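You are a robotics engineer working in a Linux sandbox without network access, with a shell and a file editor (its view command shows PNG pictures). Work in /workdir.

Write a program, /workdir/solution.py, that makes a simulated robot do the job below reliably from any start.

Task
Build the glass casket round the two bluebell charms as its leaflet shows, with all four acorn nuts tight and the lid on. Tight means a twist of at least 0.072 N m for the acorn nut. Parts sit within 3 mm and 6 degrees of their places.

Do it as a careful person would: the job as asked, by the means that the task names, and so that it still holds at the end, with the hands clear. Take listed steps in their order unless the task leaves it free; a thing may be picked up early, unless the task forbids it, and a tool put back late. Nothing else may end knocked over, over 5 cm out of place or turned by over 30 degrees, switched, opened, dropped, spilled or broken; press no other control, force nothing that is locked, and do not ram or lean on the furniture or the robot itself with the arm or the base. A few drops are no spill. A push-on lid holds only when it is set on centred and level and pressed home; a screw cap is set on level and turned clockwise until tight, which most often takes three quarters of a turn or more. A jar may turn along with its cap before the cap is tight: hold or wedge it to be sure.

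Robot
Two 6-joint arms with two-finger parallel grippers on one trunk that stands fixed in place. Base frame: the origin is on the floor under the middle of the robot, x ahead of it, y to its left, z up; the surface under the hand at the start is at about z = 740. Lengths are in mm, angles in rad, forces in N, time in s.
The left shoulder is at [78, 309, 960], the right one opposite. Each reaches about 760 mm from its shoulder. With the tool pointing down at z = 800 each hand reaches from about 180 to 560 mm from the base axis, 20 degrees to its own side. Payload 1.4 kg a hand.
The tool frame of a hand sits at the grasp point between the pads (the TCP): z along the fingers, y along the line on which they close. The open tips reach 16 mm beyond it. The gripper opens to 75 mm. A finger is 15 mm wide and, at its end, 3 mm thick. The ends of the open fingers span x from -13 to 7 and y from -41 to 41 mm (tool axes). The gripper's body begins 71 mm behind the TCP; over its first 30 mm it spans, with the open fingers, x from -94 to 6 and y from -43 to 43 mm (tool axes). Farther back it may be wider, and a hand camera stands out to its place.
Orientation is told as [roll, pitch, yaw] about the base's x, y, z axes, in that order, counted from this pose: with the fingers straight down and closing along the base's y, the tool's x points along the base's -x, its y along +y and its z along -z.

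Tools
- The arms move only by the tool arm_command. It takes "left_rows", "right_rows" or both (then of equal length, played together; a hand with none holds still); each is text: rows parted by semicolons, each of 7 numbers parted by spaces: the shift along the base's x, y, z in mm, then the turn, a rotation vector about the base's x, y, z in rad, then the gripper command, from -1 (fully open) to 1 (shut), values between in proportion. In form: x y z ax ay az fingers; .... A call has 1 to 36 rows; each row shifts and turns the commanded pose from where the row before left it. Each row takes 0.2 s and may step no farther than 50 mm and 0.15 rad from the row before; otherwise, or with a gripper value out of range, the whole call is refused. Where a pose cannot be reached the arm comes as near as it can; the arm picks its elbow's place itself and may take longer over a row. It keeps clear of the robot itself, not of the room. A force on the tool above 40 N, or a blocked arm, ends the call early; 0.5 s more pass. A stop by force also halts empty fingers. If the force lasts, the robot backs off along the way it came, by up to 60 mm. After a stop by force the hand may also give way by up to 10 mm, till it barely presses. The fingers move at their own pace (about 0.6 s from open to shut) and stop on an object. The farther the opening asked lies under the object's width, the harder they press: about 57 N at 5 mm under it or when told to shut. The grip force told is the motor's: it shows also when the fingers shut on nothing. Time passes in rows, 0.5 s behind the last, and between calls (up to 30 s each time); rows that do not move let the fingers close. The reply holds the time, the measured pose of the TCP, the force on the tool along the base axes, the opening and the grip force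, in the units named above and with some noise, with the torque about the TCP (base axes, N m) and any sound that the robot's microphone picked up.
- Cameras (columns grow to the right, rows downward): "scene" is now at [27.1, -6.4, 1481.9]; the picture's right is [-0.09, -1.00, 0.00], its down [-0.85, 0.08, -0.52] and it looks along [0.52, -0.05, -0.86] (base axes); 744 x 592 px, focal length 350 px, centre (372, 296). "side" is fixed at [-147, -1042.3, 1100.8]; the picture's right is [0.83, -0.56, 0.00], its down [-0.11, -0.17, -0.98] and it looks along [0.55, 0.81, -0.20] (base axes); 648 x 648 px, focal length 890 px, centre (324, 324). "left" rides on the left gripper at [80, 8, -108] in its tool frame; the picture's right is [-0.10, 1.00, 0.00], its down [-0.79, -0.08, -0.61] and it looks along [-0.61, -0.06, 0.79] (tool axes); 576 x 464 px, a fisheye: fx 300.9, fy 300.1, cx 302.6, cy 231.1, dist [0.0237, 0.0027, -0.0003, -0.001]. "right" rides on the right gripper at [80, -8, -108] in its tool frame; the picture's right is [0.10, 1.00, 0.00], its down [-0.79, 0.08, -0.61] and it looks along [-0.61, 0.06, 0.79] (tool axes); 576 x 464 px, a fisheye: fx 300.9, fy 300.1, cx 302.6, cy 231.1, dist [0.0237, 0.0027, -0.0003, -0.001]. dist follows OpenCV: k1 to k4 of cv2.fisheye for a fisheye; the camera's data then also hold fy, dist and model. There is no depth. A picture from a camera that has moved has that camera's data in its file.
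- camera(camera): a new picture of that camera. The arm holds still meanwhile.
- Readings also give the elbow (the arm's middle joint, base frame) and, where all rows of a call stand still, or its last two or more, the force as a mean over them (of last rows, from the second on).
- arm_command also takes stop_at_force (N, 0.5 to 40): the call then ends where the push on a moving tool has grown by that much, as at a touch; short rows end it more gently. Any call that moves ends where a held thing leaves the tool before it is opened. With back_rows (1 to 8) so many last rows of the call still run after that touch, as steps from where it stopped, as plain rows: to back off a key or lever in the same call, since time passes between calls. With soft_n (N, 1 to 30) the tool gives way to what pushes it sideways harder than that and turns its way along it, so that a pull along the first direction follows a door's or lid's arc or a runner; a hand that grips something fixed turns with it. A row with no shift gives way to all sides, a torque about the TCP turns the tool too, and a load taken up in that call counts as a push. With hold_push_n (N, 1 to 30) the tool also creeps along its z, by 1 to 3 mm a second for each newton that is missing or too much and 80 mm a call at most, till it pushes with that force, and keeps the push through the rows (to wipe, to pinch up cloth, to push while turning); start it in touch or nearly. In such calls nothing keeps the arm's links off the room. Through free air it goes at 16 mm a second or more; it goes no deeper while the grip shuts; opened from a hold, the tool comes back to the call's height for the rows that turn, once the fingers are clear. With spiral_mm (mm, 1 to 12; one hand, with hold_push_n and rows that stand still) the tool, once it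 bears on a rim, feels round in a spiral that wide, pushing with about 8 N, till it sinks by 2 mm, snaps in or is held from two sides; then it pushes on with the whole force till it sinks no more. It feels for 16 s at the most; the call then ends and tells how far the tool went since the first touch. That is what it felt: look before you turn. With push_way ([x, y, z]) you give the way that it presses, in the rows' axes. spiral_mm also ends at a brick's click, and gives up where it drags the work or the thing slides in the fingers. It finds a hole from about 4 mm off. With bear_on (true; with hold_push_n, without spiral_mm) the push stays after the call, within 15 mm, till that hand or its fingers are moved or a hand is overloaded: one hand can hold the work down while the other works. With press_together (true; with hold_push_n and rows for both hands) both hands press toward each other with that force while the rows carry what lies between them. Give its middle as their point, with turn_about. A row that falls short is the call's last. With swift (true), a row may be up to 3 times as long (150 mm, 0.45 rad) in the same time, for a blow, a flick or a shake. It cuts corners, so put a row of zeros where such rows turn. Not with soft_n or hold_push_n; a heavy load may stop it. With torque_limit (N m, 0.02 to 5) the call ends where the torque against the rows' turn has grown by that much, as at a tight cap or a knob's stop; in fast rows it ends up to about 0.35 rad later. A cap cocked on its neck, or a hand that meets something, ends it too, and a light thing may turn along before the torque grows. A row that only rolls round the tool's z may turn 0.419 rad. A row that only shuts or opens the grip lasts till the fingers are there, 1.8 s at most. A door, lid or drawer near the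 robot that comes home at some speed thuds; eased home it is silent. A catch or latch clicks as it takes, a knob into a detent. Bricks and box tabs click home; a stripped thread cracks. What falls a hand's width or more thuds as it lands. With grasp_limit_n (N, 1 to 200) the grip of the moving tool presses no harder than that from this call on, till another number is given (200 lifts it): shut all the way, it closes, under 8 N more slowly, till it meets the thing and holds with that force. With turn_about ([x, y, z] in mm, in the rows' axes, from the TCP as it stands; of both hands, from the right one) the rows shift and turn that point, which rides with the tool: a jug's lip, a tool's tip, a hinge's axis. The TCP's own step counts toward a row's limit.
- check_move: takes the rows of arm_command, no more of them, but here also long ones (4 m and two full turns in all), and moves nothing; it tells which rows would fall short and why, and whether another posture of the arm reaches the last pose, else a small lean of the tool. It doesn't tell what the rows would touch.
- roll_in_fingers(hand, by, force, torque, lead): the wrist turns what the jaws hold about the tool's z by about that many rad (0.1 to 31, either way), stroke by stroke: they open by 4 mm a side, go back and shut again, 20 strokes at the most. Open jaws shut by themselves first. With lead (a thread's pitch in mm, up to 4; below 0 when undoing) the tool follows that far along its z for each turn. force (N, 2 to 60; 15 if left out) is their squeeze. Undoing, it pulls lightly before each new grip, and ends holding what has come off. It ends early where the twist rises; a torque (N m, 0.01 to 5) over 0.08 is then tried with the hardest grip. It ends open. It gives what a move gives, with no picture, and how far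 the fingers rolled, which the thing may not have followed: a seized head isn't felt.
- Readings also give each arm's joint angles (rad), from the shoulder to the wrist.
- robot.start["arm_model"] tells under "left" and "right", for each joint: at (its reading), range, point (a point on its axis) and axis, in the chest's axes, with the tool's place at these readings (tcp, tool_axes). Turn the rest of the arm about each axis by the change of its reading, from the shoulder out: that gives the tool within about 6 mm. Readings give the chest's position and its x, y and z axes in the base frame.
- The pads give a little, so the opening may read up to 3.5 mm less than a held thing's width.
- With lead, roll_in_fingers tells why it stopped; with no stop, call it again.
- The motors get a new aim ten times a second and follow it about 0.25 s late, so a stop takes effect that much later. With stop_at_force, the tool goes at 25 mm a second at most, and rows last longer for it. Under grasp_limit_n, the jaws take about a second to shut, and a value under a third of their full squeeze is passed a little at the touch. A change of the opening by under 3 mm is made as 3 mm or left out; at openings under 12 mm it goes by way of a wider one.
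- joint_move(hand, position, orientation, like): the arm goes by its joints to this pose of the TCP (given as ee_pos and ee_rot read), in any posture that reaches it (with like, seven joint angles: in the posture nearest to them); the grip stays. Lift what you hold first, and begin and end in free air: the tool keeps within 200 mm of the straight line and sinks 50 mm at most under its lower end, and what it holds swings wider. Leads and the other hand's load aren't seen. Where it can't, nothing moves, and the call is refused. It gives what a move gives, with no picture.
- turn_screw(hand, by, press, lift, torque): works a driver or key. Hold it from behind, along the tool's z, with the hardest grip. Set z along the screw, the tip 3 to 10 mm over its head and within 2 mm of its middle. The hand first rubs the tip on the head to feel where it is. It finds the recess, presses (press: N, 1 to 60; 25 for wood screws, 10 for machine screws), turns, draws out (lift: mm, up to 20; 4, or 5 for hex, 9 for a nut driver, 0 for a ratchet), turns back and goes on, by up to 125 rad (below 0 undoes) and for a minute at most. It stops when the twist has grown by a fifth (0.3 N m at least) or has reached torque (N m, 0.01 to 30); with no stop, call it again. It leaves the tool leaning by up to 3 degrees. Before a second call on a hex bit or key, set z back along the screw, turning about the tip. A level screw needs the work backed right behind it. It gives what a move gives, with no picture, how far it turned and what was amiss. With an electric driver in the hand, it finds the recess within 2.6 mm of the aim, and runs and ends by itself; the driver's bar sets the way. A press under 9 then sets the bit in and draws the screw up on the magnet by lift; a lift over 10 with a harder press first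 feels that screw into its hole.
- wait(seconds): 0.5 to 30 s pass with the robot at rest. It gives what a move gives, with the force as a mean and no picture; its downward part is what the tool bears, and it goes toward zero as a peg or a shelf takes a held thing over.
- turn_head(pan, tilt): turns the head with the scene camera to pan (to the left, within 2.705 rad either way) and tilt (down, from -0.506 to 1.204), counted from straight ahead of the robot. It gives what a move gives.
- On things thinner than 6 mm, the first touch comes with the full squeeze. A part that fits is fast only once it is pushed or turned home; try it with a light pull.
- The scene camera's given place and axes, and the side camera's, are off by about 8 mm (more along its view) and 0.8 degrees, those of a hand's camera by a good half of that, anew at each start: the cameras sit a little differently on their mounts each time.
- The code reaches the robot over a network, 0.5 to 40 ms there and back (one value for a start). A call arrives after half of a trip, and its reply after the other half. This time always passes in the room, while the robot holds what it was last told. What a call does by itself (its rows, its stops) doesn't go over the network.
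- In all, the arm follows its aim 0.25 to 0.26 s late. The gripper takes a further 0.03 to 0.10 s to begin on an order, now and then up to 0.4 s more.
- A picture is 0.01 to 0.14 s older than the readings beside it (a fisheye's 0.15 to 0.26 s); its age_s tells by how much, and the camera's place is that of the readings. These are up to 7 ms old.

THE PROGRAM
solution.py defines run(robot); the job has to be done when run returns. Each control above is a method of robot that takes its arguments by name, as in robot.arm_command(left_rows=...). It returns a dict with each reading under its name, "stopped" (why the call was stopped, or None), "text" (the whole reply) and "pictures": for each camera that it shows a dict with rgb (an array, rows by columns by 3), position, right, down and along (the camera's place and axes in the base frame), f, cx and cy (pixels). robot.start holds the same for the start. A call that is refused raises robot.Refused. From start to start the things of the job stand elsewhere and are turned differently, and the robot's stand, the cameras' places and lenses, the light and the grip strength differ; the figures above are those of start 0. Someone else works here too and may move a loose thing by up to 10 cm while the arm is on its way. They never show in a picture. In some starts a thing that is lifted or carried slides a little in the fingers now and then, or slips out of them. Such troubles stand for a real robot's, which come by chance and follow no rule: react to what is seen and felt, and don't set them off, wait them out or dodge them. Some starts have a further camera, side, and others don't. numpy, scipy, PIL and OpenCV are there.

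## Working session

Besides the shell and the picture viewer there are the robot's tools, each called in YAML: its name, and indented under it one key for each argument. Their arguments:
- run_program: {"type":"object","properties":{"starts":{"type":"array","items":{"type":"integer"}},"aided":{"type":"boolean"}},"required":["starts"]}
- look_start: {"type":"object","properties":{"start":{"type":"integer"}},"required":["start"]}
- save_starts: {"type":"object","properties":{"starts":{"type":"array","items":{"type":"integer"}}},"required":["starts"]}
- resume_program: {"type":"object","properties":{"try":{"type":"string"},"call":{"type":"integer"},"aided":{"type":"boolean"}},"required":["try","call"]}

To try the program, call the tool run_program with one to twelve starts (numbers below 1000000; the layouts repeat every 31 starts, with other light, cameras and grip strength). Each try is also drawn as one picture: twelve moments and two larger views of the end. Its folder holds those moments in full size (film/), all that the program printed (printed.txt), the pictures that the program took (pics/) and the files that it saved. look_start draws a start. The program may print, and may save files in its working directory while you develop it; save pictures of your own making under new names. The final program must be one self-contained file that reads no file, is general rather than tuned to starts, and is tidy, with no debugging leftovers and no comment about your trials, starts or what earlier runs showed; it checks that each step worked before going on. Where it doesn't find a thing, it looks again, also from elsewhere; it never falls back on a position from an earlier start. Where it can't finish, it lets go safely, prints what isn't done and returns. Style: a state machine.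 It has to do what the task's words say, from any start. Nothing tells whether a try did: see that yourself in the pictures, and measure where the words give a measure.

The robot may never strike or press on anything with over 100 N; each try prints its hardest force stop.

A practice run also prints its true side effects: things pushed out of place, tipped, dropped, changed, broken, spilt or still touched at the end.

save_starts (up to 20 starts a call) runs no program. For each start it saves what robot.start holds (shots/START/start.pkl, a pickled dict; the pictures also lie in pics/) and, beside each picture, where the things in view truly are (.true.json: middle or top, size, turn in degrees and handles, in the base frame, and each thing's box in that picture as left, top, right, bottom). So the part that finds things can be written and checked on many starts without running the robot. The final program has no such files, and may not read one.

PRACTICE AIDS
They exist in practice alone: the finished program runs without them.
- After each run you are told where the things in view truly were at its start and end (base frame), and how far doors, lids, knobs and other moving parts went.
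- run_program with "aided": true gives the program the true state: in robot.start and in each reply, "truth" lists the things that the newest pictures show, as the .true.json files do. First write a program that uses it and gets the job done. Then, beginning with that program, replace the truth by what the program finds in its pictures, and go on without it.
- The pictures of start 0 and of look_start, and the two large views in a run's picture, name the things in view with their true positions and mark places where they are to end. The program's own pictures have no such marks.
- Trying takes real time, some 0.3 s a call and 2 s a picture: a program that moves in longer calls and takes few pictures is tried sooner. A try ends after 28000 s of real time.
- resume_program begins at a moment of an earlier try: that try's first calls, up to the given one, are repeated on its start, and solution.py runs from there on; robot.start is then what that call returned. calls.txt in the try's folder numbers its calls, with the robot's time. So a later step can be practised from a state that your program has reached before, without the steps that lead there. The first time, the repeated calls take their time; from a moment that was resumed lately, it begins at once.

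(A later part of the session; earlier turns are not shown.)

```bash
cd /workdir; cat src/i_reach.py src/b_vision.py
```

```text
# ---------------------------------------------------------------- things beyond reach

def hook_pose(place, direction, bar, aside, pitch, margin):
    """Pose of the rim round a place, with one bar on the table `margin` beyond it and the rest pitched up."""
    inner, half = (31, 51) if bar % 2 else (51, 31)
    edge = flat(*place[:2], TABLE + 0.5, direction) @ shift(margin + 13, aside * (half - margin))
    return edge @ pose(ry(pitch)) @ shift(-inner - 13) @ pose(rz(-bar * np.pi / 2))


class Gatherer(Worker):
    """Brings into reach what lies too far: small things with the rim as a rake, panes by sliding their rack."""

    def free(self, thing):
        """Makes a thing that cannot be picked up as it lies easier to get at."""
        loose = [other for other in self.scene.all("cushion", "lid", *SMALL) if other is not thing and self.carrier(other) is None]
        for other in sorted(loose, key=lambda other: norm(other.place - thing.place))[:3]:
            if pick_cost(self, other) < np.inf and pick_cost(self, thing, [other]) < pick_cost(self, thing) - 5:
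                return self.put_aside(other)
        if thing.kind not in SMALL or self.carrier(self.scene.one("rim")) is not None:
            raise Trouble("the %s cannot be reached" % thing.kind)
        self.rake(thing)

    def free_run(self, arm, thing, direction):
        """The places through which a small thing can be drawn in that direction."""
        radius = 18 if thing.kind == "charm" else 10
        ignore = self.scene.all(*SMALL) + self.scene.all("nut board") * bool(thing.corners()[:, 2].max() > TABLE + 17)
        run = thing.middle + np.outer(np.arange(0, 161, 8), rz(direction)[:, 0])
        room = self.scene.free_around(run, ignore)
        stop = (room < min(radius + 4, room[0] - 1)) | (np.array([arm.distance(p) for p in run]) < 570)
        return run[:np.r_[stop, True].argmax()]

    def rake_path(self, arm, grip, thing, start, run):
        """The rim's poses while it draws a thing along the run, as far as rim and hand stay clear."""
        skin, small, path, lift = Thing("rim", None).skin(), self.scene.all("rim", *SMALL), [], 0
        highest = 10 if thing.corners()[:, 2].max() > TABLE + 17 else 1.5
        for place in run:
            T = shift(*(place - run[0])) @ start
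            while self.scene.clearance(apply(shift(z=lift) @ T, skin), small, table=False) < 1 and lift <= highest:
                lift += 1
            T = shift(z=lift) @ T
            hand = placed(arm.side, T @ grip.pose, hand_points(13))
            if lift > highest or self.scene.clearance(hand, small, table=False) < 1.5 or arm.spare(T @ grip.pose) < 8:
                break
            path.append(T)
        return path

    def plan_rake(self, thing):
        """The best way to drop the rim over a thing and draw it nearer: a plan, and the rim's path."""
        rim, arm, radius = self.scene.one("rim"), self.nearest_arm(thing.middle), 17 if thing.kind == "charm" else 9
        outward, skin, starts = arm.azimuth(thing.middle), rim.skin(), []
        for grip in rake_grips():
            T = rim.pose @ grip.pose
            cost = reach_cost(arm, T) + room_cost(arm, T, grip.opening, rim, self.scene.all("rim board"))
            bars = [bar for bar in range(4) if rz(bar * np.pi / 2)[:, 0] @ grip.pose[:3, 3] < 0 and cost < np.inf]
            for bar, turn, aside, pitch, margin in itertools.product(
                    bars, np.arange(-48, 49, 8) * DEG, (-1, 0, 1), np.arange(0, 19, 3) * DEG, (3.5, 6, 10)):
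                start = hook_pose(thing.middle, outward + turn, bar, aside, pitch, radius + margin)
                total = cost + reach_cost(arm, start @ grip.pose) * 1.5 + 25 / margin + 10 * pitch
                if total < np.inf and apply(start @ grip.pose, BULK_POINTS)[:, 2].min() > TABLE + 7:
                    starts.append((total, grip, start, outward + turn, margin))
        runs = {k: self.free_run(arm, thing, outward + np.pi + k * 8 * DEG) for k in range(-7, 8)}
        chosen, route, least = None, None, np.inf
        for cost, grip, start, direction, margin in sorted(starts, key=lambda entry: entry[0]):
            if cost >= least:
                break
            landing = apply(start, skin)
            room = min(self.scene.clearance(landing, [rim, thing], table=False),
                       self.scene.clearance(landing, self.scene.all("rim", "nut board", "rim board", *SMALL), table=False) - 4)
            if room < 1:
                continue
            cost += max(4 - room, 0) + 4 * (thing.distance(landing).min() < 1)
            for k, run in runs.items():
                askew = abs(outward + k * 8 * DEG - direction)
                if askew > 25 * DEG or len(run) < 4 or cost + 8 * askew + max(arm.distance(run[-1]) - 610, 0) / 3 >= least:
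                    continue
                path = self.rake_path(arm, grip, thing, start, run)
                end = run[max(len(path) - 2, 0)]
                total = cost + 8 * askew + max(arm.distance(end) - 610, 0) / 3
                if len(path) > 3 and total < least:
                    chosen, route, least = Plan(arm, grip, start, total), (path, end), total
        return chosen, route

    def rake(self, thing):
        rim = self.scene.one("rim")
        chosen, route = self.plan_rake(thing)
        if chosen is None:
            raise Trouble("the %s cannot be raked" % thing.kind)
        path, end = route
        arm = self.fetch(rim, chosen)
        arm.travel(above(arm, path[0] @ inv(arm.hold), 30))
        self.check_hold(arm, arm.look(), 2)
        goals = [T @ inv(arm.hold) for T in path]
        if arm.spare(goals[0]) < 4:
            goals = [T @ chosen.grip.pose for T in path]
        arm.settle(shift(z=15) @ goals[0], (1.5, 1.5, 3), 1.0 * DEG, 5)
        say('   rake over', dif(goals[0], arm.pose), arm.spare(goals[0]))
        press_down(arm, goals[0], 0, beyond=1.5)
        say('   rake down', dif(goals[0], arm.pose)); arm.send([], hold=1); arm.look()
        for goal in goals[1:]:
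            if arm.glide(shift(z=-1.5) @ goal, hold=0):
                break
        say('   rake end', dif(goals[-1], arm.pose)); arm.send([], hold=1); arm.look()
        arm.nudge(4 * unit(path[0][:3, 3] - path[-1][:3, 3]), hold=0)
        arm.rise(35)
        thing.put(shift(*(end - thing.middle)) @ thing.pose)
        for other in self.scene.all(*SMALL):
            other.studied &= norm(other.place - thing.place) > 150
        self.set_down(arm, arm.origin)
        self.study(thing)

    def rack_cost(self, rack, T):
        """What speaks against sliding the rack to a pose."""
        step, footprint = between(rack.pose, T), np.array(frame(65, 95, 0, 16))
        way = [moved(rack.pose, step * u) for u in np.linspace(0, 1, 7)[1:]]
        points = np.vstack([apply(A, footprint) for A in way]) + 4 * UP
        now = self.scene.clearance(apply(rack.pose, footprint) + 4 * UP, [rack, *rack.parts], table=False)
        room = self.scene.clearance(points, [rack, *rack.parts], table=False)
        if room < min(4, now - 1) or self.scene.inside([T[:3, 3]])[0] < 55:
            return np.inf
        return max(15 - room, 0) / 3 + max(-self.scene.inside(apply(T, footprint)).min(), 0) / 8

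    def plan_rack(self):
        """A plan that slides the rack to where the panes that are left can be picked up."""
        rack, targets, least = self.scene.one("rack"), [], np.inf
        pane = max(rack.parts, key=lambda pane: self.nearest_arm(pane.place).distance(pane.place))
        steps = itertools.product(range(-180, 21, 10), range(-150, 151, 15), [0], [0], [0], np.arange(-48, 49, 12) * DEG)
        for cost, step in sorted(((norm(step[:2]) / 12 + 8 * abs(step[5]), step) for step in steps)):
            T = moved(rack.pose, np.array(step))
            there = T @ rack.parts[pane]
            arm = self.nearest_arm(there[:3, 3])
            if cost < least + 3 and arm.distance(there[:3, 3]) < 625:
                cost += min(grip.cost + 2 * reach_cost(arm, there @ grip.pose) for grip in grips(pane))
                cost += self.rack_cost(rack, T) if cost < least + 3 else np.inf
                if cost < np.inf:
                    targets.append((T, cost))
                    least = min(least, cost)
        chosen = plan(self, rack, targets, rail_grips())
        if chosen is None:
            inward = self.nearest_arm(rack.place).azimuth(rack.place) + np.pi
            targets = [shift(*45 * rz(inward + a)[:, 0]) @ rack.pose for a in (0, 0.3, -0.3, 0.6, -0.6)]
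            chosen = plan(self, rack, [(T, self.rack_cost(rack, T) + k) for k, T in enumerate(targets)],
                          [grip for lean in (8, -8) for grip in rail_grips(lean * DEG)])
        return chosen

    def plan_rack_home(self):
        rack = self.scene.one("rack")
        step = between(self.rack_home, rack.pose)
        targets = [moved(self.rack_home, step * (*[min(left / norm(step[:3]), 1)] * 3, 0, 0, 0)) for left in (0, 12, 24, 34)]
        return plan(self, rack, [(T, 2 * k + min(self.rack_cost(rack, T), 50)) for k, T in enumerate(targets)], rail_grips())

    def slide_rack(self, chosen):
        rack = self.scene.one("rack")
        if chosen is None:
            raise Trouble("no way to slide the rack")
        arm = self.take_hold(rack, chosen)
        start, goal = arm.pose, chosen.target @ inv(arm.hold)
        step = between(start, goal)
        count = int(max(norm(step[:3]) / 15, abs(step[5]) / 0.1)) + 1
        for u in np.r_[np.arange(1, count + 1) / count, 1]:
            if arm.glide(moved(start, step * u), pace=5, hold=0) or norm(arm.aim[:3, 3] - arm.reading[:3, 3]) > 18:
                break
        say('   slid', dif(goal, arm.pose), arm.force)
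        release(arm, chosen.grip.opening, 65)
        rack.put(flat(*rack.place[:2], TABLE, heading(rack.pose)))
        self.look_again(arm, rack)


# ---------------------------------------------------------------- pictures

class View:
    """A picture with its lens and the camera's pose."""

    def __init__(self, picture):
        self.picture, self.rgb = picture, picture["rgb"]
        self.focal = np.array([picture["f"], picture.get("fy", picture["f"])])
        self.centre = np.array([picture["cx"], picture["cy"]])
        self.dist = picture.get("dist")
        axes = np.array([picture["right"], picture["down"], picture["along"]], float).T
        self.pose = pose(rot(log(axes)), picture["position"])
        self.size = np.array(self.rgb.shape[1::-1])
        self.image = cv2.GaussianBlur(self.rgb.astype(np.float32), (0, 0), 0.6)
        self.hidden, self.maps = np.zeros(self.rgb.shape[:2], np.uint8), None
        if self.dist is not None:
            self.hidden[norm(np.indices(self.size).T - self.centre, axis=2) > 1.06 * self.focal[0]] = 1

    def _stretch(self, angle):
        t, k = np.minimum(angle * angle, 2.5), self.dist
        return 1 + t * (k[0] + t * (k[1] + t * (k[2] + t * k[3])))

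    def project(self, P):
        """Pixels of points that are given in the camera's frame."""
        if self.dist is None:
            scale = 1 / np.maximum(P[..., 2], 1e-3)
        else:
            r = np.maximum(np.hypot(P[..., 0], P[..., 1]), 1e-9)
            angle = np.arctan2(r, P[..., 2])
            scale = angle * self._stretch(angle) / r
        return self.centre + self.focal * P[..., :2] * scale[..., None]

    def pixel(self, P):
        return self.project(apply(inv(self.pose), P))

    def ray(self, uv):
        xy = (np.asarray(uv, float) - self.centre) / self.focal
        r = np.maximum(norm(xy, axis=-1, keepdims=True), 1e-9)
        angle = np.arctan(r) if self.dist is None else r
        if self.dist is not None:
            for _ in range(8):
                angle = r / self._stretch(angle)
        return np.concatenate([xy / r * np.sin(angle), np.cos(angle)], -1)

    def on_level(self, uv, z):
        d = self.ray(uv) @ self.pose[:3, :3].T
        return self.pose[:3, 3] + d * (z - self.pose[2, 3]) / d[..., 2:]

    def sample(self, uv, image=None):
        image = self.image if image is None else image
        grid = uv.reshape(-1, uv.shape[-2], 2).astype(np.float32)
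        out = cv2.remap(image, grid, None, cv2.INTER_LINEAR, borderMode=cv2.BORDER_REPLICATE)
        return out.reshape(uv.shape[:-1] + image.shape[2:])

    def shows(self, uv):
        inside = ((uv > 3) & (uv < self.size - 4)).all(-1)
        at = np.clip(np.round(uv), 0, self.size - 1).astype(int)
        return inside & (self.hidden[at[..., 1], at[..., 0]] == 0)

    def hide(self, P, margin=3):
        """Marks the outline of a convex body (corners in the camera's frame) as not to be used."""
        corners = P[cv2.convexHull(self.project(P).astype(np.float32), returnPoints=False).ravel()]
        steps = np.linspace(0, 1, 6)[:-1, None]
        edge = corners[:, None] * (1 - steps) + np.roll(corners, -1, 0)[:, None] * steps
        outline = np.round(self.project(edge.reshape(-1, 3))).astype(np.int32)
        cv2.fillPoly(self.hidden, [outline], 1)
        cv2.polylines(self.hidden, [outline], True, 1, 2 * margin + 1)

    def brass(self):
        """The same view, showing only how yellow each pixel is."""
        return self.showing(200 * (self.image[..., 1] - self.image[..., 2]) / (self.image.sum(2) + 6))

    def showing(self, grey):
        view = copy.copy(self)
        view.image, view.maps = np.repeat(grey[..., None], 3, 2), None
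        return view

    def lit(self, place, radius=35.0):
        """The same view, brightened so that the surroundings of that place are of middling brightness."""
        a = np.arange(60) * 2.4
        uv = self.pixel(place + radius * np.sqrt(a / a[-1])[:, None] * np.c_[np.cos(a), np.sin(a), 0 * a])
        uv, view = uv[self.shows(uv)], copy.copy(self)
        if len(uv):
            gain = np.clip(130 / (np.median(self.sample(uv[None]).mean(2)) + 1), 1, 4)
            view.image, view.maps = self.image * np.float32(gain), None
        return view

    def without(self, *bodies, margin=3):
        """The same view with the outlines of convex bodies (corners in the base frame) left out."""
        view = copy.copy(self)
        view.hidden, view.maps = self.hidden.copy(), None
        for body in bodies:
            view.hide(apply(inv(self.pose), body), margin)
        return view


# ---------------------------------------------------------------- edge models

def box_corners(low, high):
    return np.array(list(itertools.product(*zip(low, high))), float)


class Shape:
    """The edges of a thing as sample points, with boxes that may hide them."""

    def __init__(self):
        self.points, self.tangents = np.zeros((0, 3)), np.zeros((0, 3))
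        self.rods, self.boxes = [], []

    def _add(self, points, tangents):
        self.points = np.vstack([self.points, points])
        self.tangents = np.vstack([self.tangents, tangents])

    def line(self, a, b, count, trim=1.0):
        a, b = np.array(a, float), np.array(b, float)
        length, along = norm(b - a), unit(b - a)
        at = np.linspace(trim, length - trim, count) if count > 1 else np.array([length / 2])
        self._add(a + at[:, None] * along, np.tile(along, (count, 1)))

    def loop(self, corners, z, counts, trim=1.0):
        for i, a in enumerate(corners):
            self.line([*a, z], [*corners[(i + 1) % len(corners)], z], counts[i % len(counts)], trim)

    def rectangle(self, x, y, z, counts):
        self.loop([(-x, -y), (x, -y), (x, y), (-x, y)], z, counts, 3)

    def circle(self, centre, radius, count, half_arc=np.pi):
        a = (2 * np.arange(count) + 1 - count) * half_arc / count
        self._add(np.array(centre) + radius * np.c_[np.cos(a), np.sin(a), 0 * a],
                  np.c_[-np.sin(a), np.cos(a), 0 * a])

    def rod(self, a, b, radius, count):
        self.rods.append((np.array(a, float), np.array(b, float), radius, count))

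    def box(self, a, b):
        self.boxes.append((np.minimum(a, b), np.maximum(a, b)))

    def join(self, other, T, edges=True):
        """Takes in another shape that sits square to this one, at pose T."""
        for corners in other.boxes:
            self.box(*apply(T, corners))
        if edges:
            self._add(apply(T, other.points), other.tangents @ T[:3, :3].T)
            self.rods += [(*apply(T, (a, b)), radius, count) for a, b, radius, count in other.rods]
        return self

    def edges(self, eye):
        """Points and tangents of the edges that an eye at that place sees."""
        points, tangents = [self.points], [self.tangents]
        for a, b, radius, count in self.rods:
            along = unit(b - a)
            toward = eye - a - along * ((eye - a) @ along)
            sine = radius / norm(toward)
            aside = np.cross(along, unit(toward)) * np.sqrt(max(1 - sine * sine, 0))
            for s in (1, -1):
                points.append(np.linspace(a, b, count) + radius * (s * aside + unit(toward) * sine))
                tangents.append(np.tile(along, (count, 1)))
        points, tangents = np.vstack(points), np.vstack(tangents)
        if not self.boxes:
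            return points, tangents
        low, high = np.array(self.boxes).transpose(1, 0, 2)
        d = (eye - points)[:, None] + 1e-7
        a, b = (low + 0.12 - points[:, None]) / d, (high - 0.12 - points[:, None]) / d
        enter, leave = np.minimum(a, b).max(2), np.maximum(a, b).min(2)
        seen = ~((leave > np.maximum(enter, 0)) & (enter < 1)).any(1)
        return points[seen], tangents[seen]


def turned(profile):
    a = np.arange(40) * np.pi / 20
    return np.vstack([np.c_[r * np.cos(a), r * np.sin(a), z + 0 * a] for z, r in profile])


class Convex(Shape):
    """A convex body, given by points on its skin: its outline counts as an edge, too."""

    def __init__(self, skin):
        super().__init__()
        self.skin = skin

    def edges(self, eye):
        ahead = unit(self.skin.mean(0) - eye)
        across = unit(np.cross(ahead, np.eye(3)[abs(ahead).argmin()]))
        rays = self.skin - eye
        seen = np.c_[rays @ across, rays @ np.cross(ahead, across)] / (rays @ ahead)[:, None] * 1000
        hull = cv2.convexHull(seen.astype(np.float32), returnPoints=False).ravel()
        hull = np.r_[hull, hull[0]]
        run = np.r_[0, np.cumsum(norm(np.diff(seen[hull], axis=0), axis=1))]
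        at = (np.arange(48) + np.array([[0], [-0.4], [0.4]])) * run[-1] / 48 % run[-1]
        outline, before, after = np.stack([np.interp(at, run, c) for c in self.skin[hull].T], -1)
        tangents = after - before - np.outer((after - before) @ ahead, ahead)
        points, inner = super().edges(eye)
        return np.vstack([outline, points]), np.vstack([tangents / norm(tangents, axis=1)[:, None], inner])


def edge_pixels(view, shape, T):
    """Usable edge points of a shape at pose T, with their pixels, tangents and normals."""
    points, tangents = shape.edges(apply(inv(T), view.pose[:3, 3]))
    seen = inv(view.pose) @ T
    uv = view.project(apply(seen, points))
    along = view.project(apply(seen, points + 0.2 * tangents)) - uv
    length = norm(along, axis=1)
    keep = view.shows(uv) & (length * norm(seen[:3, 3]) > 12)
    along = along[keep] / length[keep, None]
    return points[keep], uv[keep], along, np.c_[-along[:, 1], along[:, 0]]


def nearest_edges(view, uv, along, normal, span, sigma):
    """Offset along the normal, and weight, of the likeliest colour step near each pixel."""
    offsets = np.arange(-span - 1.5, span + 1.51, 0.5)
    grid = uv[:, None] + offsets[None, :, None] * normal[:, None]
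    profile = sum(view.sample(grid + s * along[:, None]) for s in (-1, 0, 1)) / 3
    step = norm(profile[:, 2:] - profile[:, :-2], axis=2)
    mid, offsets = step[:, 1:-1], offsets[2:-2]
    peak = (mid >= step[:, :-2]) & (mid > step[:, 2:])
    merit = peak * mid / (mid + 15) * np.exp(-0.5 * (offsets / sigma) ** 2)
    i, j = np.arange(len(uv)), merit.argmax(1)
    a, b, c = step[i, j], step[i, j + 1], step[i, j + 2]
    found = (merit[i, j] > 0) & (b > 4)
    return found * (offsets[j] + 0.25 * (a - c) / np.minimum(a - 2 * b + c, -1e-6)), found * b / (b + 15)


class Fit:
    """A shape's pose, how well it fits, on how many points, and how sure it is."""

    def __init__(self, T, score=0.0, count=0, information=None):
        self.pose, self.score, self.count, self.information = T, score, count, information


def best(fits):
    return max(fits, key=lambda fit: fit.score, default=Fit(None))


FREE = (20, 20, 20, 0.15, 0.15, 0.15)


def refine(views, shape, T, spread=FREE, span=8, prior=None, axes=np.eye(3)):
    """Moves a shape from T until its edges lie on those of the pictures, held to `prior` within `spread`."""
    prior, axes = T if prior is None else prior, np.kron(np.eye(2), axes)
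    stiffness = axes @ np.diag(1 / np.square(spread)) @ axes.T
    steps = np.diag([0.01] * 3 + [1e-4] * 3)
    for reach, sigma in ((8, 6), (6, 4), (4, 3), (3, 2), (2, 1.5), (2, 1), (2, 1)):
        if reach > span:
            continue
        matches = []
        for view in views:
            points, uv, along, normal = edge_pixels(view, shape, T)
            if len(points) >= 12:
                offset, strength = nearest_edges(view, uv, along, normal, reach, sigma)
                matches.append((view, points, uv + offset[:, None] * normal, normal, strength, offset))
        if not matches:
            return Fit(T)
        strength, offset = (np.concatenate([match[i] for match in matches]) for i in (4, 5))
        for _ in range(2):
            trials = [T] + [moved(T, step) for step in steps]
            miss = np.hstack([((view.pixel(np.array([apply(A, points) for A in trials])) - target) * normal).sum(2)
                              for view, points, target, normal, _, _ in matches])
            J = (miss[1:] - miss[0]).T / steps.diagonal()
            weight = strength / (1 + (miss[0] / (0.4 * sigma)) ** 2) / (0.5 * sigma) ** 2
            information = J.T @ (J * weight[:, None])
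            pull = J.T @ (weight * miss[0]) + stiffness @ between(prior, T)
            T = moved(T, -np.linalg.solve(information + stiffness, pull))
    return Fit(T, (strength * np.exp(-0.5 * (offset / 0.6) ** 2)).mean(), len(offset), information)


def edge_maps(view):
    """Edge strength of the picture for eight directions of the normal."""
    if view.maps is None:
        gx, gy = (cv2.Sobel(view.image, cv2.CV_32F, *d, scale=1 / 8) for d in ((1, 0), (0, 1)))
        xx, xy, yy = (gx * gx).sum(2), (gx * gy).sum(2), (gy * gy).sum(2)
        across = [np.sqrt(abs(xx * np.cos(a) ** 2 + xy * np.sin(2 * a) + yy * np.sin(a) ** 2))
                  for a in np.arange(8) * np.pi / 8]
        clean = [np.maximum(across[i] - across[i - 4], 0) * (view.hidden == 0) for i in range(8)]
        view.maps = [cv2.GaussianBlur((c / (c + 8)).astype(np.float32), (0, 0), 1.2) for c in clean]
    return view.maps


def slide(view, shape, guesses, span, level=False):
    """Slides each guessed pose over the picture, or on its level, to where it fits best; best ones first."""
    maps, found = [np.pad(m, span) for m in edge_maps(view)], []
    for T in guesses:
        points, uv, _, normal = edge_pixels(view, shape, T)
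        if len(uv) < 12:
            continue
        bins = np.round(np.arctan2(normal[:, 1], normal[:, 0]) * 8 / np.pi).astype(int) % 8
        total = sum(maps[b][y:y + 2 * span + 1, x:x + 2 * span + 1]
                    for (x, y), b in zip(np.round(uv).astype(int), bins))
        move = np.array(np.unravel_index(total.argmax(), total.shape))[::-1] - span
        middle = uv.mean(0)
        if level:
            height = apply(T, points)[:, 2].mean()
            change = shift(*(view.on_level(middle + move, height) - view.on_level(middle, height)))
        else:
            change = view.pose @ pose(rot(np.cross(view.ray(middle), view.ray(middle + move)))) @ inv(view.pose)
        found.append((total.max() / (len(uv) + 20), change @ T))
    return [T for _, T in sorted(found, key=lambda f: -f[0])]


def search(view, shape, T, span, turns=(-0.08, -0.04, 0, 0.04, 0.08), scales=(0.95, 1, 1.05), **options):
    """Fits a shape that lies within `span` pixels of pose T."""
    sight = T[:3, 3] - view.pose[:3, 3]
    guesses = [moved(T, np.r_[sight * (scale - 1), 0, 0, turn]) for turn in turns for scale in scales]
    return best(refine([view], shape, guess, **options) for guess in slide(view, shape, guesses, span)[:3])
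```

```bash
cd /workdir; cat dev/dbg.py dev/main.py build.py lib.py dry.py; sed -n 1,80p src/c_shapes.py
```

```text
import pickle, time, traceback, io, base64, zlib
np.set_printoptions(precision=2, suppress=True, linewidth=170)
LOG=[]
CALLS=[0]
def say(*a): print('[%d]'%CALLS[0],*[np.round(x,2) if isinstance(x,(float,np.floating)) else x for x in a])
def show(T): return '(%.1f %.1f %.1f yaw %.1f slant %.1f)'%(*T[:3,3],heading(T)/DEG,slant(T)/DEG)
def dif(A,B):
    e=between(A,B);return '(%.2f %.2f %.2f | %.2f %.2f %.2f)'%(*e[:3],*e[3:]/DEG)
class Spy:
    def __init__(s,r): s.r=r; s.start=r.start; s.Refused=r.Refused; s.last_truth=None; s.see(r.start)
    def see(s,rep):
        if rep.get('truth'): s.last_truth=rep['truth']
    def __getattr__(s,n):
        def f(**k):
            CALLS[0]+=1
            rep=getattr(s.r,n)(**k); s.see(rep)
            if rep.get('stopped'): say('STOP',n,rep['stopped'])
            if 'sound' in rep.get('text','') or 'hear' in rep.get('text',''): say('SOUND',[l for l in rep['text'].split('\n') if 'sound' in l or 'hear' in l])
            return rep
        return f
_look=Arm.look
def look(self,*a,**k):
    v=_look(self,*a,**k); v.index=CALLS[0]
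    LOG.append(dict(index=v.index,arm=self.name,q=v.q,slack=v.slack,gap=v.gap,pose=v.pose,tool=self.pose,mount=self.mount,errors=self.errors.copy(),lens={k:x for k,x in v.picture.items()},
        things=[(t.kind,t.pose.copy()) for t in self.scene.things],hold=self.hold,truth=self.rig.robot.last_truth))
    LOG[-1]['lens']['rgb']=cv2.imencode('.png',v.rgb)[1]
    return v
Arm.look=look
def dump(): pickle.dump(LOG,open('log.pkl','wb'))
class _P(pickle.Pickler):
    def persistent_id(s,o):
        if isinstance(o,type) and globals().get(o.__name__) is o: return o.__name__
        if isinstance(o,Spy): return '!robot'
        if isinstance(o,View): return ('!view',{k:v for k,v in o.picture.items() if k!='rgb'},cv2.imencode('.png',o.hidden)[1].tobytes())
def checkpoint(name,obj):
    f=io.BytesIO();_P(f).dump((CALLS[0],obj));open('ck_%s.pkl'%name,'wb').write(f.getvalue());say('CHECKPOINT',name)
def blank(lens,h):
    h=cv2.imdecode(np.frombuffer(h,np.uint8),0);v=View({**lens,'rgb':np.zeros(h.shape+(3,),np.uint8)});v.hidden=h;return v
def restore(robot,data=None):
    class U(pickle.Unpickler):
        def persistent_load(s,i): return robot if i=='!robot' else None if i=='!none' else blank(*i[1:]) if type(i) is tuple else globals()[i]
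    CALLS[0],obj=U(io.BytesIO(data or zlib.decompress(base64.b64decode(RESUME[min(RESUME,key=lambda t:abs(t-robot.start['time']))])))).load();return obj
def truth_of(robot,name): return [t for t in robot.last_truth if t['name']==name]
def truth_survey(rig):
    robot=rig.robot;sc=rig.scene
    for a in rig.arms: a.swing([hand_pose((230,470*a.side,970),.7*a.side)]);a.parked=True
    rig.call('turn_head',pan=0,tilt=.95);robot.camera(camera='scene')
    for n,k,z in(('casket base','base',740),('casket rim','rim',757),('casket lid','lid',740),('velvet cushion','cushion',740),('casket rim','rim board',740),('acorn board','nut board',740)):
        for t in truth_of(robot,n): sc.add(k,flat(*t['centre'][:2],z,(t['yaw']+90*(k=='nut board'))*DEG))
    ps=sorted(truth_of(robot,'long pane')+truth_of(robot,'short pane'),key=lambda t:t['centre'][0])
    c=np.mean([t['centre'] for t in ps],0);R=sc.add('rack',flat(*c[:2],740,ps[0]['yaw']*DEG))
    for k,t in enumerate(ps): R.parts[sc.add(t['name'],R.pose@shift(0,(k-1.5)*48,8))]=shift(0,(k-1.5)*48,8)
    for t in truth_of(robot,'bluebell charm'):
        T=flat(*t['centre'][:2],t['centre'][2]-6,t['yaw']*DEG+np.pi/2);sc.add('charm',T)
    for t in truth_of(robot,'acorn nut'):
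        sc.add('nut',shift(*t['centre'])@pose(rz(t['yaw']*DEG)@rx(t['tilt']*DEG))@shift(z=-9))
def guarded(f):
    def run(robot):
        t0=time.time()
        try: f(Spy(robot))
        except Exception: print(traceback.format_exc()[-600:])
        finally: dump();say('real time',time.time()-t0)
    return run
MOVES=[]
_send=Arm.send
def send(self,aims,hold=2,**o):
    q0=self.q;r=_send(self,aims,hold,**o)
    MOVES.append(dict(call=CALLS[0],arm=self.name,known=self.aim_known,q0=q0,q=self.q,qa=inverse(self.side,self.aim)[0],n=len(aims),hold=hold,force=self.force,pose=self.pose,gap=self.gap,opt=o));return r
Arm.send=send
_dump=dump
def dump(): _dump();pickle.dump(MOVES,open('moves.pkl','wb'))
_sight=sight
def sight(rig,view,thing,*a,**k):
    old=thing.pose;an=thing.anchor;r=_sight(rig,view,thing,*a,**k)
    if not QUIET or not r: say('sight',view.arm.name,thing.kind,r,dif(old,thing.pose),an,thing.anchor)
    return r
QUIET=False
_say=say
DETAIL=[]
def say(*a):
    line='[%d] '%CALLS[0]+' '.join(str(np.round(x,2) if isinstance(x,(float,np.floating)) else x) for x in a)
    DETAIL.append(line)
    if not QUIET: print(line)
def tell(*a): say(*a);QUIET and print(DETAIL[-1])
_dump2=dump
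def dump(): _dump2();open('detail.txt','w').write('\n'.join(DETAIL)+'\n')
def sight(rig,view,thing,*a,**k):
    old=thing.pose;an=thing.anchor;r=_sight(rig,view,thing,*a,**k);say('sight',view.arm.name,thing.kind,r,dif(old,thing.pose),an,thing.anchor);return r
STOP_AT=globals().get('STOP_AT');START_AT=globals().get('START_AT')
_print=print
def print(*a):
    if a and not str(a[0]).startswith('['): tell(*a)
    else: _print(*a)
@guarded
def run(robot):
    if robot.start['time']>0: w,state=restore(robot);state=START_AT or state;w.setbacks=0
    else: w,state=Builder(robot),'survey';pickle.dump(robot.last_truth,open('truth0.pkl','wb'))
    t0=time.time()
    while state is not None and state!=STOP_AT:
        say('STATE',state,round(time.time()-t0),getattr(w,'reply',{}).get('time'))
        state=w.step(state)
        checkpoint('%04d_%s'%(CALLS[0],state),(w,state))
        if w.setbacks>MAXSET: break
    tell('END',state,'setbacks',w.setbacks,'tight',len(w.tight),'seated',len(w.seated))
import sys,glob,base64,zlib,pickle,pickletools,os
src=''.join(open(f).read() for f in sorted(glob.glob('/workdir/src/*.py')))
extra='';res={}
for n in sys.argv[1:]:
    if n.endswith('.pkl'):
        d=open(n,'rb').read();call=next(a for op,a,_ in pickletools.genops(d) if op.name.startswith('BININT'))
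        t=[float(l.split()[1]) for l in open(os.path.dirname(n)+'/calls.txt') if l.split()[0]==str(call)][0]
        res[t]=base64.b64encode(zlib.compress(d));print(os.path.dirname(n).split('/')[-1],'call',call,'time',t)
    elif '=' in n: extra+='\n'+n+'\n'
    else: extra+='\n\n'+open('/workdir/dev/'+n+'.py').read()
if res: extra+='\nRESUME=%r\n'%res
open('/workdir/solution.py','w').write(src+extra)
compile(src+extra,'solution.py','exec')
import glob,pickle,json,sys,os,time
for f in sorted(glob.glob('/workdir/src/*.py')): exec(compile(open(f).read(),f,'exec'))
np.set_printoptions(precision=2,suppress=True,linewidth=170)
from mont import montage
def show(T): return '(%.1f %.1f %.1f yaw %.1f slant %.1f)'%(*T[:3,3],heading(T)/DEG,slant(T)/DEG)
_logs={}
def logof(run):
    if run not in _logs: _logs[run]={e['index']:e for e in pickle.load(open(f'/workdir/runs/{run}/log.pkl','rb'))}
    return _logs[run]
def getview(run,i):
    e=logof(run)[i]
    if 'rgb' not in e['lens']: return oldview(run,i)
    v=View({**e['lens'],'rgb':cv2.imdecode(e['lens']['rgb'],1)});v.pose=e['pose'];v.e=e;v.gap=e['gap'];v.tool=e['tool'];v.index=i
    v.things={}
    for k,T in e['things']: v.things.setdefault(k,[]).append(T)
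    for s in gripper_solids(e['gap']): v.hide(apply(inv(e['mount']),s))
    return v
def dif(A,B):
    e=between(A,B);return '(%.2f %.2f %.2f | %.2f %.2f %.2f)'%(*e[:3],*e[3:]/DEG)
def bgr(v): return np.ascontiguousarray(v.rgb[...,::-1])
def sheet(run,idx,cols=3,sc=1):
    ims=[]
    for i in idx or logof(run):
        a=bgr(getview(run,i));cv2.putText(a,str(i),(5,22),0,.7,(0,0,255),2);ims.append(a)
    montage(ims,cols,sc=sc)
def picfile(run,i):
    calls=[l.split() for l in open(f'/workdir/runs/{run}/calls.txt')];cams=[int(c[0]) for c in calls if 'camera' in c]
    fs=sorted([f for f in glob.glob(f'/workdir/runs/{run}/pics/*.png') if int(os.path.basename(f).split('_')[0])>0],key=lambda f:int(os.path.basename(f).split('_')[0]))
    if len(fs)==len(cams): return fs[cams.index(i)]
    p=logof(run)[i]['lens']['position']
    return min(fs,key=lambda f:norm(np.array(json.load(open(f[:-4]+'.json')).get('position',(0,0,0)))-p))
def oldview(run,i):
    e=logof(run)[i];f=picfile(run,i)
    v=View({**e['lens'],'rgb':np.ascontiguousarray(cv2.imread(f)[...,::-1])});v.pose=e['pose'];v.e=e
    if 'mount' in e:
        v.gap=e['gap']
        for s in gripper_solids(e['gap']): v.hide(apply(inv(e['mount']),s))
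    return v
def zoom(v,box,s,gain=1.3):
    x0,y0,x1,y1=box
    a=cv2.warpAffine(np.ascontiguousarray(v.rgb[...,::-1]),np.array([[1/s,0,x0],[0,1/s,y0]]),(int((x1-x0)*s),int((y1-y0)*s)),flags=cv2.INTER_CUBIC|cv2.WARP_INVERSE_MAP)
    return (255*(a/255.)**(1/gain)).astype(np.uint8)
def dots(a,uv,box,s,col,r=1):
    for u in np.reshape(uv,(-1,2)): cv2.circle(a,tuple(np.round((u-box[:2])*s*8).astype(int)),int(8*r),col,-1,cv2.LINE_AA,3)
def draw(v,shape,T,s=None,box=None,gain=1.3,W=750):
    P,uv,t,n=edge_pixels(v,shape,T);off,st=nearest_edges(v,uv,t,n,2,1)
    box=np.array((*(uv.min(0)-10),*(uv.max(0)+10)) if box is None else box,float)
    s=s or W/max(box[2]-box[0],(box[3]-box[1])*1.3)
    a=zoom(v,box,s,gain);ok=(abs(off)<.7)&(st>0);dots(a,uv[ok],box,s,(0,255,0));dots(a,uv[~ok],box,s,(0,0,255));return a
def moves(run,lo=0,hi=1e9):
    for m in pickle.load(open(f'/workdir/runs/{run}/moves.pkl','rb')):
        if lo<=m['call']<=hi:
            s=1 if m['arm']=='left' else -1
            a=forward(s,m['qa']);r=forward(s,m['q'])
            print(m['call'],m['arm'][0],'K' if m['known'] else '?',m['n'],m['hold'],np.round(m['pose'][:3,3],1),'lag',np.round(r[:3,3]-a[:3,3],1),'F',m['force'],m['gap'],m['opt'] or '')
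def load(path):
    G=globals()
    class U(pickle.Unpickler):
        def persistent_load(s,i): return None if i in('!robot','!none') or type(i) is tuple else G[i]
    return U(open('/workdir/runs/'+path,'rb')).load()[1]
def plot(sc,extra=(),s=1.0,pts=()):
    a=np.full((int(800*s),int(1300*s),3),255,np.uint8)
    px=lambda P:np.round(np.c_[(550-P[:,1])*s,(900-P[:,0])*s]).astype(np.int32)
    if sc.outline is not None: cv2.polylines(a,[px(np.array(sc.outline))],True,(255,120,0),1)
    for side in(1,-1):
        for r in(460,525,680): cv2.circle(a,tuple(px(shoulder(side)[None])[0].tolist()),int(r*s),(220,220,220),1)
    for t in list(sc.things)+list(extra):
        for lo,hi in t.solids: cv2.polylines(a,[cv2.convexHull(px(apply(t.pose,box_corners(lo,hi))))],True,(0,0,255) if t in extra else (0,0,0) if t.kind in SOLIDS else (0,150,0),1)
    for p in pts: cv2.circle(a,tuple(px(np.array(p)[None])[0].tolist()),3,(255,0,255),-1)
    return a
from layouts import *
import lib,builtins
OUT=[]
def note(*a): OUT.append(' '.join(str(x) for x in a))
class Dry(Builder):
    def study(s,t,kinds=()): t.studied=True
    def take_hold(s,t,p):
        a=p.arm;a.held,a.hold,a.plan,a.origin=t,inv(p.grip.pose),p,t.pose
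        note('%s:%s t%d c%d'%(t.kind.replace(' pane','P'),a.name[0],p.grip.tilt/DEG,p.cost));return a
    def fetch(s,t,p):
        a=s.take_hold(t,p);c=s.carrier(t)
        if c: del c.parts[t]
        return a
    def set_down(s,a,T):
        t=a.held;a.held=None
        if t.kind=='nut' and slant(T)<.5: T=flat(*T[:2,3],TABLE,0);note('up')
        t.put(T);t.studied=False;note('>(%d %d)'%tuple(T[:2,3]))
    def look_again(s,a,t): pass
    def lay_in(s,*a): pass
    def insert(s,*a): pass
    def leave(s,a,seat,*x):
        t=a.held;a.held=None;s.base.parts[t]=seat;s.base.put(s.base.pose);s.seated.append(t);note('|')
    def start_nut(s,a,stud):
        t=a.held;a.held=None;s.base.parts[t]=flat(*stud,NUT_SEAT,0);s.base.put(s.base.pose);note('n%d|'%len(s.stroke_range(a,stud)))
    def run_down(s,*a): pass
    def tighten(s,n,stud): s.plan_steadying(s.stud_arm(stud),stud)
    def fit_lid(s):
        l=s.scene.one('lid');s.fetch(l,s.plan_for(l,LID_SEATS));return None
    def slide_rack(s,p):
        if p is None: raise Trouble('no rack plan')
        r=s.scene.one('rack');note('RACK c%d'%p.cost,np.round(between(r.pose,p.target)[[0,1,5]]*(1,1,57)));r.put(p.target)
    def rake(s,t):
        p,r=s.plan_rake(t)
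        if p is None: raise Trouble('no rake')
        note('RAKE',t.kind,'c%d'%p.cost);m=shift(*(r[1]-t.middle))@t.pose
        if t.kind=='charm': m=flat(*m[:2,3],TABLE,heading(m))
        t.put(m)
def say(*a):
    if a[0] in('site','   steady'): note(*[round(x,1) if isinstance(x,float) else x for x in a])
lib.say=say
def dry(n,stop=None):
    OUT.clear();w=layout(n,Dry);w.rack_home=w.scene.one('rack').pose;t0=time.time()
    for k,c in SMALL.items():
        while len(w.scene.all(k))<c:
            t=w.scene.add(k,lying((0,0),0,740) if k=='nut' else np.eye(4));sp=[p for p,_ in w.spots(t,60,[w.right]) if p[1]<-150][0];t.put(shift(*sp)@(t.pose if k=='nut' else shift(z=740)))
    st='place_base';k=0
    try:
        while st and st!=stop and k<70: st=getattr(w,st)();k+=1
        if k>=70: note('LOOP',st)
    except Trouble as e: note('TROUBLE',st,e)
    return w,'%d [%ds] '%(n,time.time()-t0)+' '.join(OUT)
if __name__=='__main__':
    from multiprocessing import Pool
    def f(n): return dry(n,os.environ.get('STOP'))[1]
    for r in Pool(2).imap(f,map(int,sys.argv[1:])): print(r,flush=True)


# ---------------------------------------------------------------- the parts (origin: middle of the underside)

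CORNERS = np.array([(1, 1), (-1, 1), (-1, -1), (1, -1)])
STUDS = CORNERS * (57.0, 37.0)
FLOOR, POST_TOP, STUD_TOP = 11.6, 58.0, 67.0
BOARD, RIM_THICK, RIM_REST = 8.0, 4.0, 17.0
PANE_HEIGHT, PANE_PITCH = 45.5, 48.0
RECESS, RECESS_FLOOR, BAIL = 26.2, 10.0, np.array([30.3, 0, 4.5])
LEAFLET_LEAN = 0.6
NUT_PROFILE = ((0, 5.6), (0.6, 6.2), (7.8, 6.2), (10.2, 5.3), (12.5, 4.5), (14.8, 3.05), (17.1, 0.3))


def base_shape():
    shape = Shape()
    shape.box((-64.75, -44.8, 7.8), (64.75, 44.8, FLOOR))
    for z in (7.8, FLOOR):
        shape.rectangle(64.75, 44.8, z, (20, 14))
    o, s, d = 6, 1.9, 2.6
    section = np.array([(o, o), (-o, o), (-o, s), (-d, s), (-d, -s), (-o, -s),
                        (-o, -o), (-s, -o), (-s, -d), (s, -d), (s, -o), (o, -o)])
    for sign, stud in zip(CORNERS, STUDS):
        outline = stud + section * sign
        shape.loop(outline, POST_TOP, (5, 2, 1, 1, 1, 2, 2, 1, 1, 1, 2, 5), 1.2)
        for i in (0, 1, 2, 5, 6, 7, 10, 11):
            shape.line([*outline[i], FLOOR], [*outline[i], POST_TOP], 9, 3)
        for a, b in (((-d, -d), (o, o)), ((-o, s), (o, o)), ((s, -o), (o, o)), ((-o, -o), (-s, -s))):
            shape.box([*(stud + sign * a), FLOOR], [*(stud + sign * b), POST_TOP])
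        shape.rod([*stud, POST_TOP + 2], [*stud, STUD_TOP - 2], 2, 4)
        shape.box([*(stud - 1.3), POST_TOP], [*(stud + 1.3), STUD_TOP])
    for sign in (1, -1):
        shape.rod((-35, sign * 30.8, 12.7), (35, sign * 30.8, 12.7), 0.85, 14)
        shape.rod((sign * 50.7, -17, 12.7), (sign * 50.7, 17, 12.7), 0.85, 8)
    return shape


def rim_shape():
    shape = Shape()
    for z in (0.5, RIM_THICK):
        shape.rectangle(63.85, 43.9, z, (20, 14))
        shape.rectangle(51.1, 31.05, z, (16, 10))
    for sign in (1, -1):
        shape.box((-63.85, sign * 31.05, 0.5), (63.85, sign * 43.9, RIM_THICK))
        shape.box((sign * 51.1, -43.9, 0.5), (sign * 63.85, 43.9, RIM_THICK))
    for stud in STUDS:
        shape.circle([*stud, RIM_THICK], 2.4, 8)
    return shape


def lid_shape():
    shape, x, y, c = Shape(), 56, 36, 11
    outline = [(c - x, -y), (x - c, -y), (x, c - y), (x, y - c), (x - c, y), (c - x, y), (-x, y - c), (-x, c - y)]
    shape.loop(outline, 10, (18, 3, 10, 3), 1.5)
    shape.rectangle(46, 26, 10, (16, 10))
    shape.box((-4.5, -4.5, 14), (4.5, 4.5, 26))
    shape.rod((0, 0, 20), (0, 0, 24.5), 7, 5)
    return shape


def cushion_shape():
    shape = Shape()
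    shape.rectangle(49, 29, 12, (18, 10))
    shape.rectangle(48.4, 28.4, 0.3, (18, 10))
    shape.box((-49, -29, 7), (49, 29, 12))
    shape.box((-48.4, -28.4, 0.3), (48.4, 28.4, 8))
    for sign in (1, -1):
        shape.circle((sign * RECESS, 0, 12), 18.4, 24)
    return shape


def disc_shape():
    shape = Convex(turned(((0, 16.4), (0.6, 17), (7.35, 17), (7.75, 16.6))))
    shape.circle((0, 0, 7.75), 14.7, 24)
    return shape


def add_bail(shape):
    """A charm's bail points along x."""
    shape.circle((BAIL[0], 0, BAIL[2]), 4.9, 12, 2.3)
```

```bash
cd /workdir; sed -n 80,180p src/c_shapes.py; cat layouts.py | head -40; grep -n "def \|^class " src/f_chart.py
```

```text
    shape.circle((BAIL[0], 0, BAIL[2]), 4.9, 12, 2.3)
    shape.rod((19, 0, BAIL[2]), (25, 0, BAIL[2]), 2, 4)
    shape.box((-12, -12, 0), (16.5, 12, 7.5))
    return shape


def add_pane(shape, half, y=0.0, z=0.0, covered=0.0):
    top, frame = z + PANE_HEIGHT, 3.3
    for s in (1, -1):
        face = y + 1.5 * s
        shape.line((-half, face, top), (half, face, top), 12, 3)
        shape.line((-half, face, top - frame), (half, face, top - frame), 12, 4)
        for end in (half, -half, half - frame, frame - half):
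            shape.line((end, face, z + covered), (end, face, top), 7, 4)
        shape.box((s * half, y - 1.5, z), (s * (half - frame), y + 1.5, top))
    shape.box((-half, y - 1.5, top - frame), (half, y + 1.5, top))


def rack_shape(halves=(34, 54, 34, 54)):
    shape = Shape()
    shape.rectangle(64.7, 94.6, BOARD, (16, 22))
    for k, half in enumerate(halves):
        y = (k - 1.5) * PANE_PITCH
        if half:
            add_pane(shape, half, y, BOARD, 2)
        for s in (1, -1):
            for side, z in ((2.27, 19.6), (7.9, 19.6), (7.9, BOARD)):
                shape.line((-28.5, y + s * side, z), (28.5, y + s * side, z), 8, 2)
            shape.box((-28.5, y + s * 2.27, BOARD), (28.5, y + s * 7.9, 19.6))
    return shape


# ---------------------------------------------------------------- the gripper (tool frame)

FINGER_INNER = np.array([(5.78, 0.19, 15.71), (-4.23, 0.2, 15.88), (-16.82, 0.22, 2.19), (-49.52, 2.44, -33.7)])
FINGER_OUTER = np.array([(6.71, 2.53, 16.95), (6.77, 7.67, -11.6), (6.85, 15.44, -30.44),
                         (6.67, 23.58, -49.58), (3.13, 26.12, -64.26)])
CAMERA_AXES = np.array([[-0.0975, -0.7874, -0.6087], [0.9952, -0.0771, -0.0596], [0, -0.6116, 0.7912]])


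def nominal_mount(side):
    mirror = np.diag([1, side, 1]) @ CAMERA_AXES @ np.diag([side, 1, 1])
    return pose(rot(log(mirror)), (80, 8 * side, -108))


def open_gripper_shape(side):
    shape = Shape()
    for s in (1, -1):
        inner, outer = ((edge + (0, 37.5, 0)) * (1, s * side, 1) for edge in (FINGER_INNER, FINGER_OUTER))
        for i, count in enumerate((4, 10) if s > 0 else (4, 10, 8)):
            shape.line(inner[i], inner[i + 1], count, 2)
        for i, count in enumerate((12, 8, 8, 4) if s > 0 else (12, 8, 8)):
            shape.line(outer[i], outer[i + 1], count, 2)
    shape.line((7.35, 10 * side, -63.8), (7.35, 26 * side, -63.8), 8, 0)
    shape.line((-0.22, -16 * side, -70.31), (-0.22, 0, -70.31), 8, 0)
    return shape


def gripper_solids(gap):
    """Convex pieces that cover the gripper as its own camera sees it."""
    tip = np.vstack([FINGER_INNER[:3], FINGER_OUTER[:2], (6.8, 0.5, -11.6), (-28, 1, -11.6)])
    root = np.vstack([FINGER_OUTER[1:], tip[-2:], FINGER_INNER[3], (6.8, 3, -72), (-94, 3, -66), (6.8, 26, -72)])
    fingers = [(piece + (0, gap / 2, 0)) * (1, s, 1) for s in (1, -1) for piece in (tip, root)]
    return fingers + [box_corners((-60, -43, -110), (8, 43, -63))]


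def gripper_points():
    """Points on one finger (shut, at y > 0) and on the rest of the hand, for keeping clear of things."""
    finger = []
    for z in (16, 13, 10, 6, 2, -3, -8, -14, -20, -27, -34, -42, -50, -58, -66):
        rear = np.interp(-z, (-16, -2, 34, 50, 62), (-4.5, -17, -50, -72, -94))
        thick = np.interp(-z, (-16, 12, 30, 50, 64), (2.8, 7.7, 15.4, 23.6, 26))
        xs = np.linspace(rear, 6.8, int((6.8 - rear) / 6) + 2)
        finger += [(x, y, z) for x in xs for y in (0.2, thick)]
        finger += [(x, y, z) for x in (rear, 6.8) for y in np.arange(5, thick - 2, 6)]
    body = list(itertools.product(np.linspace(-94, 7, 9), np.linspace(-43, 43, 8), (-71,)))
    body += itertools.product((-94, -44, 7), (-43, 0, 43), (-86, -101))
    body += [(-44 + 33 * np.cos(a), 33 * np.sin(a), z) for a in np.arange(8) * np.pi / 4 for z in (-130, -170, -210)]
    camera = box_corners((-14, -14, -24), (14, 14, 2)) @ CAMERA_AXES.T + (80, 0, -108)
    camera = np.vstack([camera + (0, y, 0) for y in (-8, 8)])
    return np.array(finger), np.vstack([body, camera])


FINGER_POINTS, BODY_POINTS = gripper_points()
BULK_POINTS = np.vstack([BODY_POINTS, FINGER_POINTS[FINGER_POINTS[:, 2] < -30]])


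WRIST_POINTS = np.array(list(itertools.product((60, 100), (-30, 30), (-30, 45))) + list(itertools.product((-40, 40), (-40, 40), (45, 110))))


def placed(side, T, points):
    """Points of the hand at pose T, and those of the wrist's motors behind it."""
    wrist = apply(T, WRIST_TO_TCP)
    across = unit(np.cross(UP, wrist - shoulder(side)))
    outward = unit(np.cross(T[:3, 2], across))
    return np.vstack([apply(T, points), wrist + WRIST_POINTS @ (outward, across, np.cross(outward, across))])


def hand_points(gap):
    finger = FINGER_POINTS + (0, gap / 2, 0)
    return np.vstack([finger, finger * (1, -1, 1), BODY_POINTS])
from sv import *
import builtins
def say(*a): pass
import lib; lib.say=say
def truth_layout(s):
    seen={}
    for f in sorted(glob.glob(f'/workdir/shots/{s}/pics/*.true.json')):
        for t in json.load(open(f))['things']: seen[(t['name'],tuple(t['centre']))]=t
    return list(seen.values())
def make(s):
    t=truth_layout(s);sc=true_things(t)
    st=pickle.load(open(f'/workdir/shots/{s}/start.pkl','rb'));v=View(st['pictures']['scene'])
    f=lay_out(v)
    both=[k for k in('base','cushion','lid','rim') if f.all(k) and sc.all(k) and norm(f.one(k).place-sc.one(k).place)<40]
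    ch=rigid_match(np.array([f.one(k).place for k in both]),np.array([sc.one(k).place for k in both])) if len(both)>1 else np.eye(4)
    out=[(x.kind,x.pose) for x in sc.things]+[(x.kind,ch@x.pose) for x in f.all('leaflet','wall','bead board')]+[('slab',np.eye(4))]
    return out,apply(ch,np.c_[f.outline,0*f.outline[:,0]])[:,:2].astype(np.float32),len(both)
class FakeRobot:
    def __init__(s): s.start=pickle.load(open('/workdir/shots/0/start.pkl','rb'))
_L={}
def layout(s,cls=None):
    if not _L: _L.update(pickle.load(open('/workdir/layouts.pkl','rb')))
    w=(cls or Worker)(FakeRobot());things,w.scene.outline,_=_L[s]
    for k,T in things:
        if k=='charm': T=T@shift(-9)*1.0
        if k=='nut' and slant(T)>.5:
            m=apply(T,(0,0,7));T=lying(m,np.arctan2(T[1,2],T[0,2]),740+8*(m[2]>751))
        w.scene.add(k,T.copy())
    R=w.scene.one('rack');R.parts={p:inv(R.pose)@p.pose for p in w.scene.all('long pane','short pane')}
    return w
if __name__=='__main__':
    from multiprocessing import Pool
    r=dict(enumerate(Pool(8).map(make,range(31))));pickle.dump(r,open('/workdir/layouts.pkl','wb'))
    for s,(th,o,n) in r.items():
        ks=[k for k,_ in th];print(s,n,'L',ks.count('leaflet'),'B',ks.count('bead board'),'n',ks.count('nut'),'c',ks.count('charm'),'p',sum('pane' in k for k in ks),end=' | ')
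5:def pane_paint(k, half):
31:def paint_of(thing):
38:def ramp(value, zero, one):
42:def overlooks(view, spots):
49:class Chart:
52:    def __init__(self, view, blue_spots):
72:    def values(self, tint, points):
77:    def merits(self, paint, poses):
83:    def locate(self, paint, near, radius, turn=np.pi, cell=5.0):
99:    def climb(self, paint, T):
106:    def table_outline(self):
114:    def small_things(self, close=True):
121:        def mean(image, inner, outer):
147:def lay_out(view):
153:    def add(thing, radius, turn, least):
```

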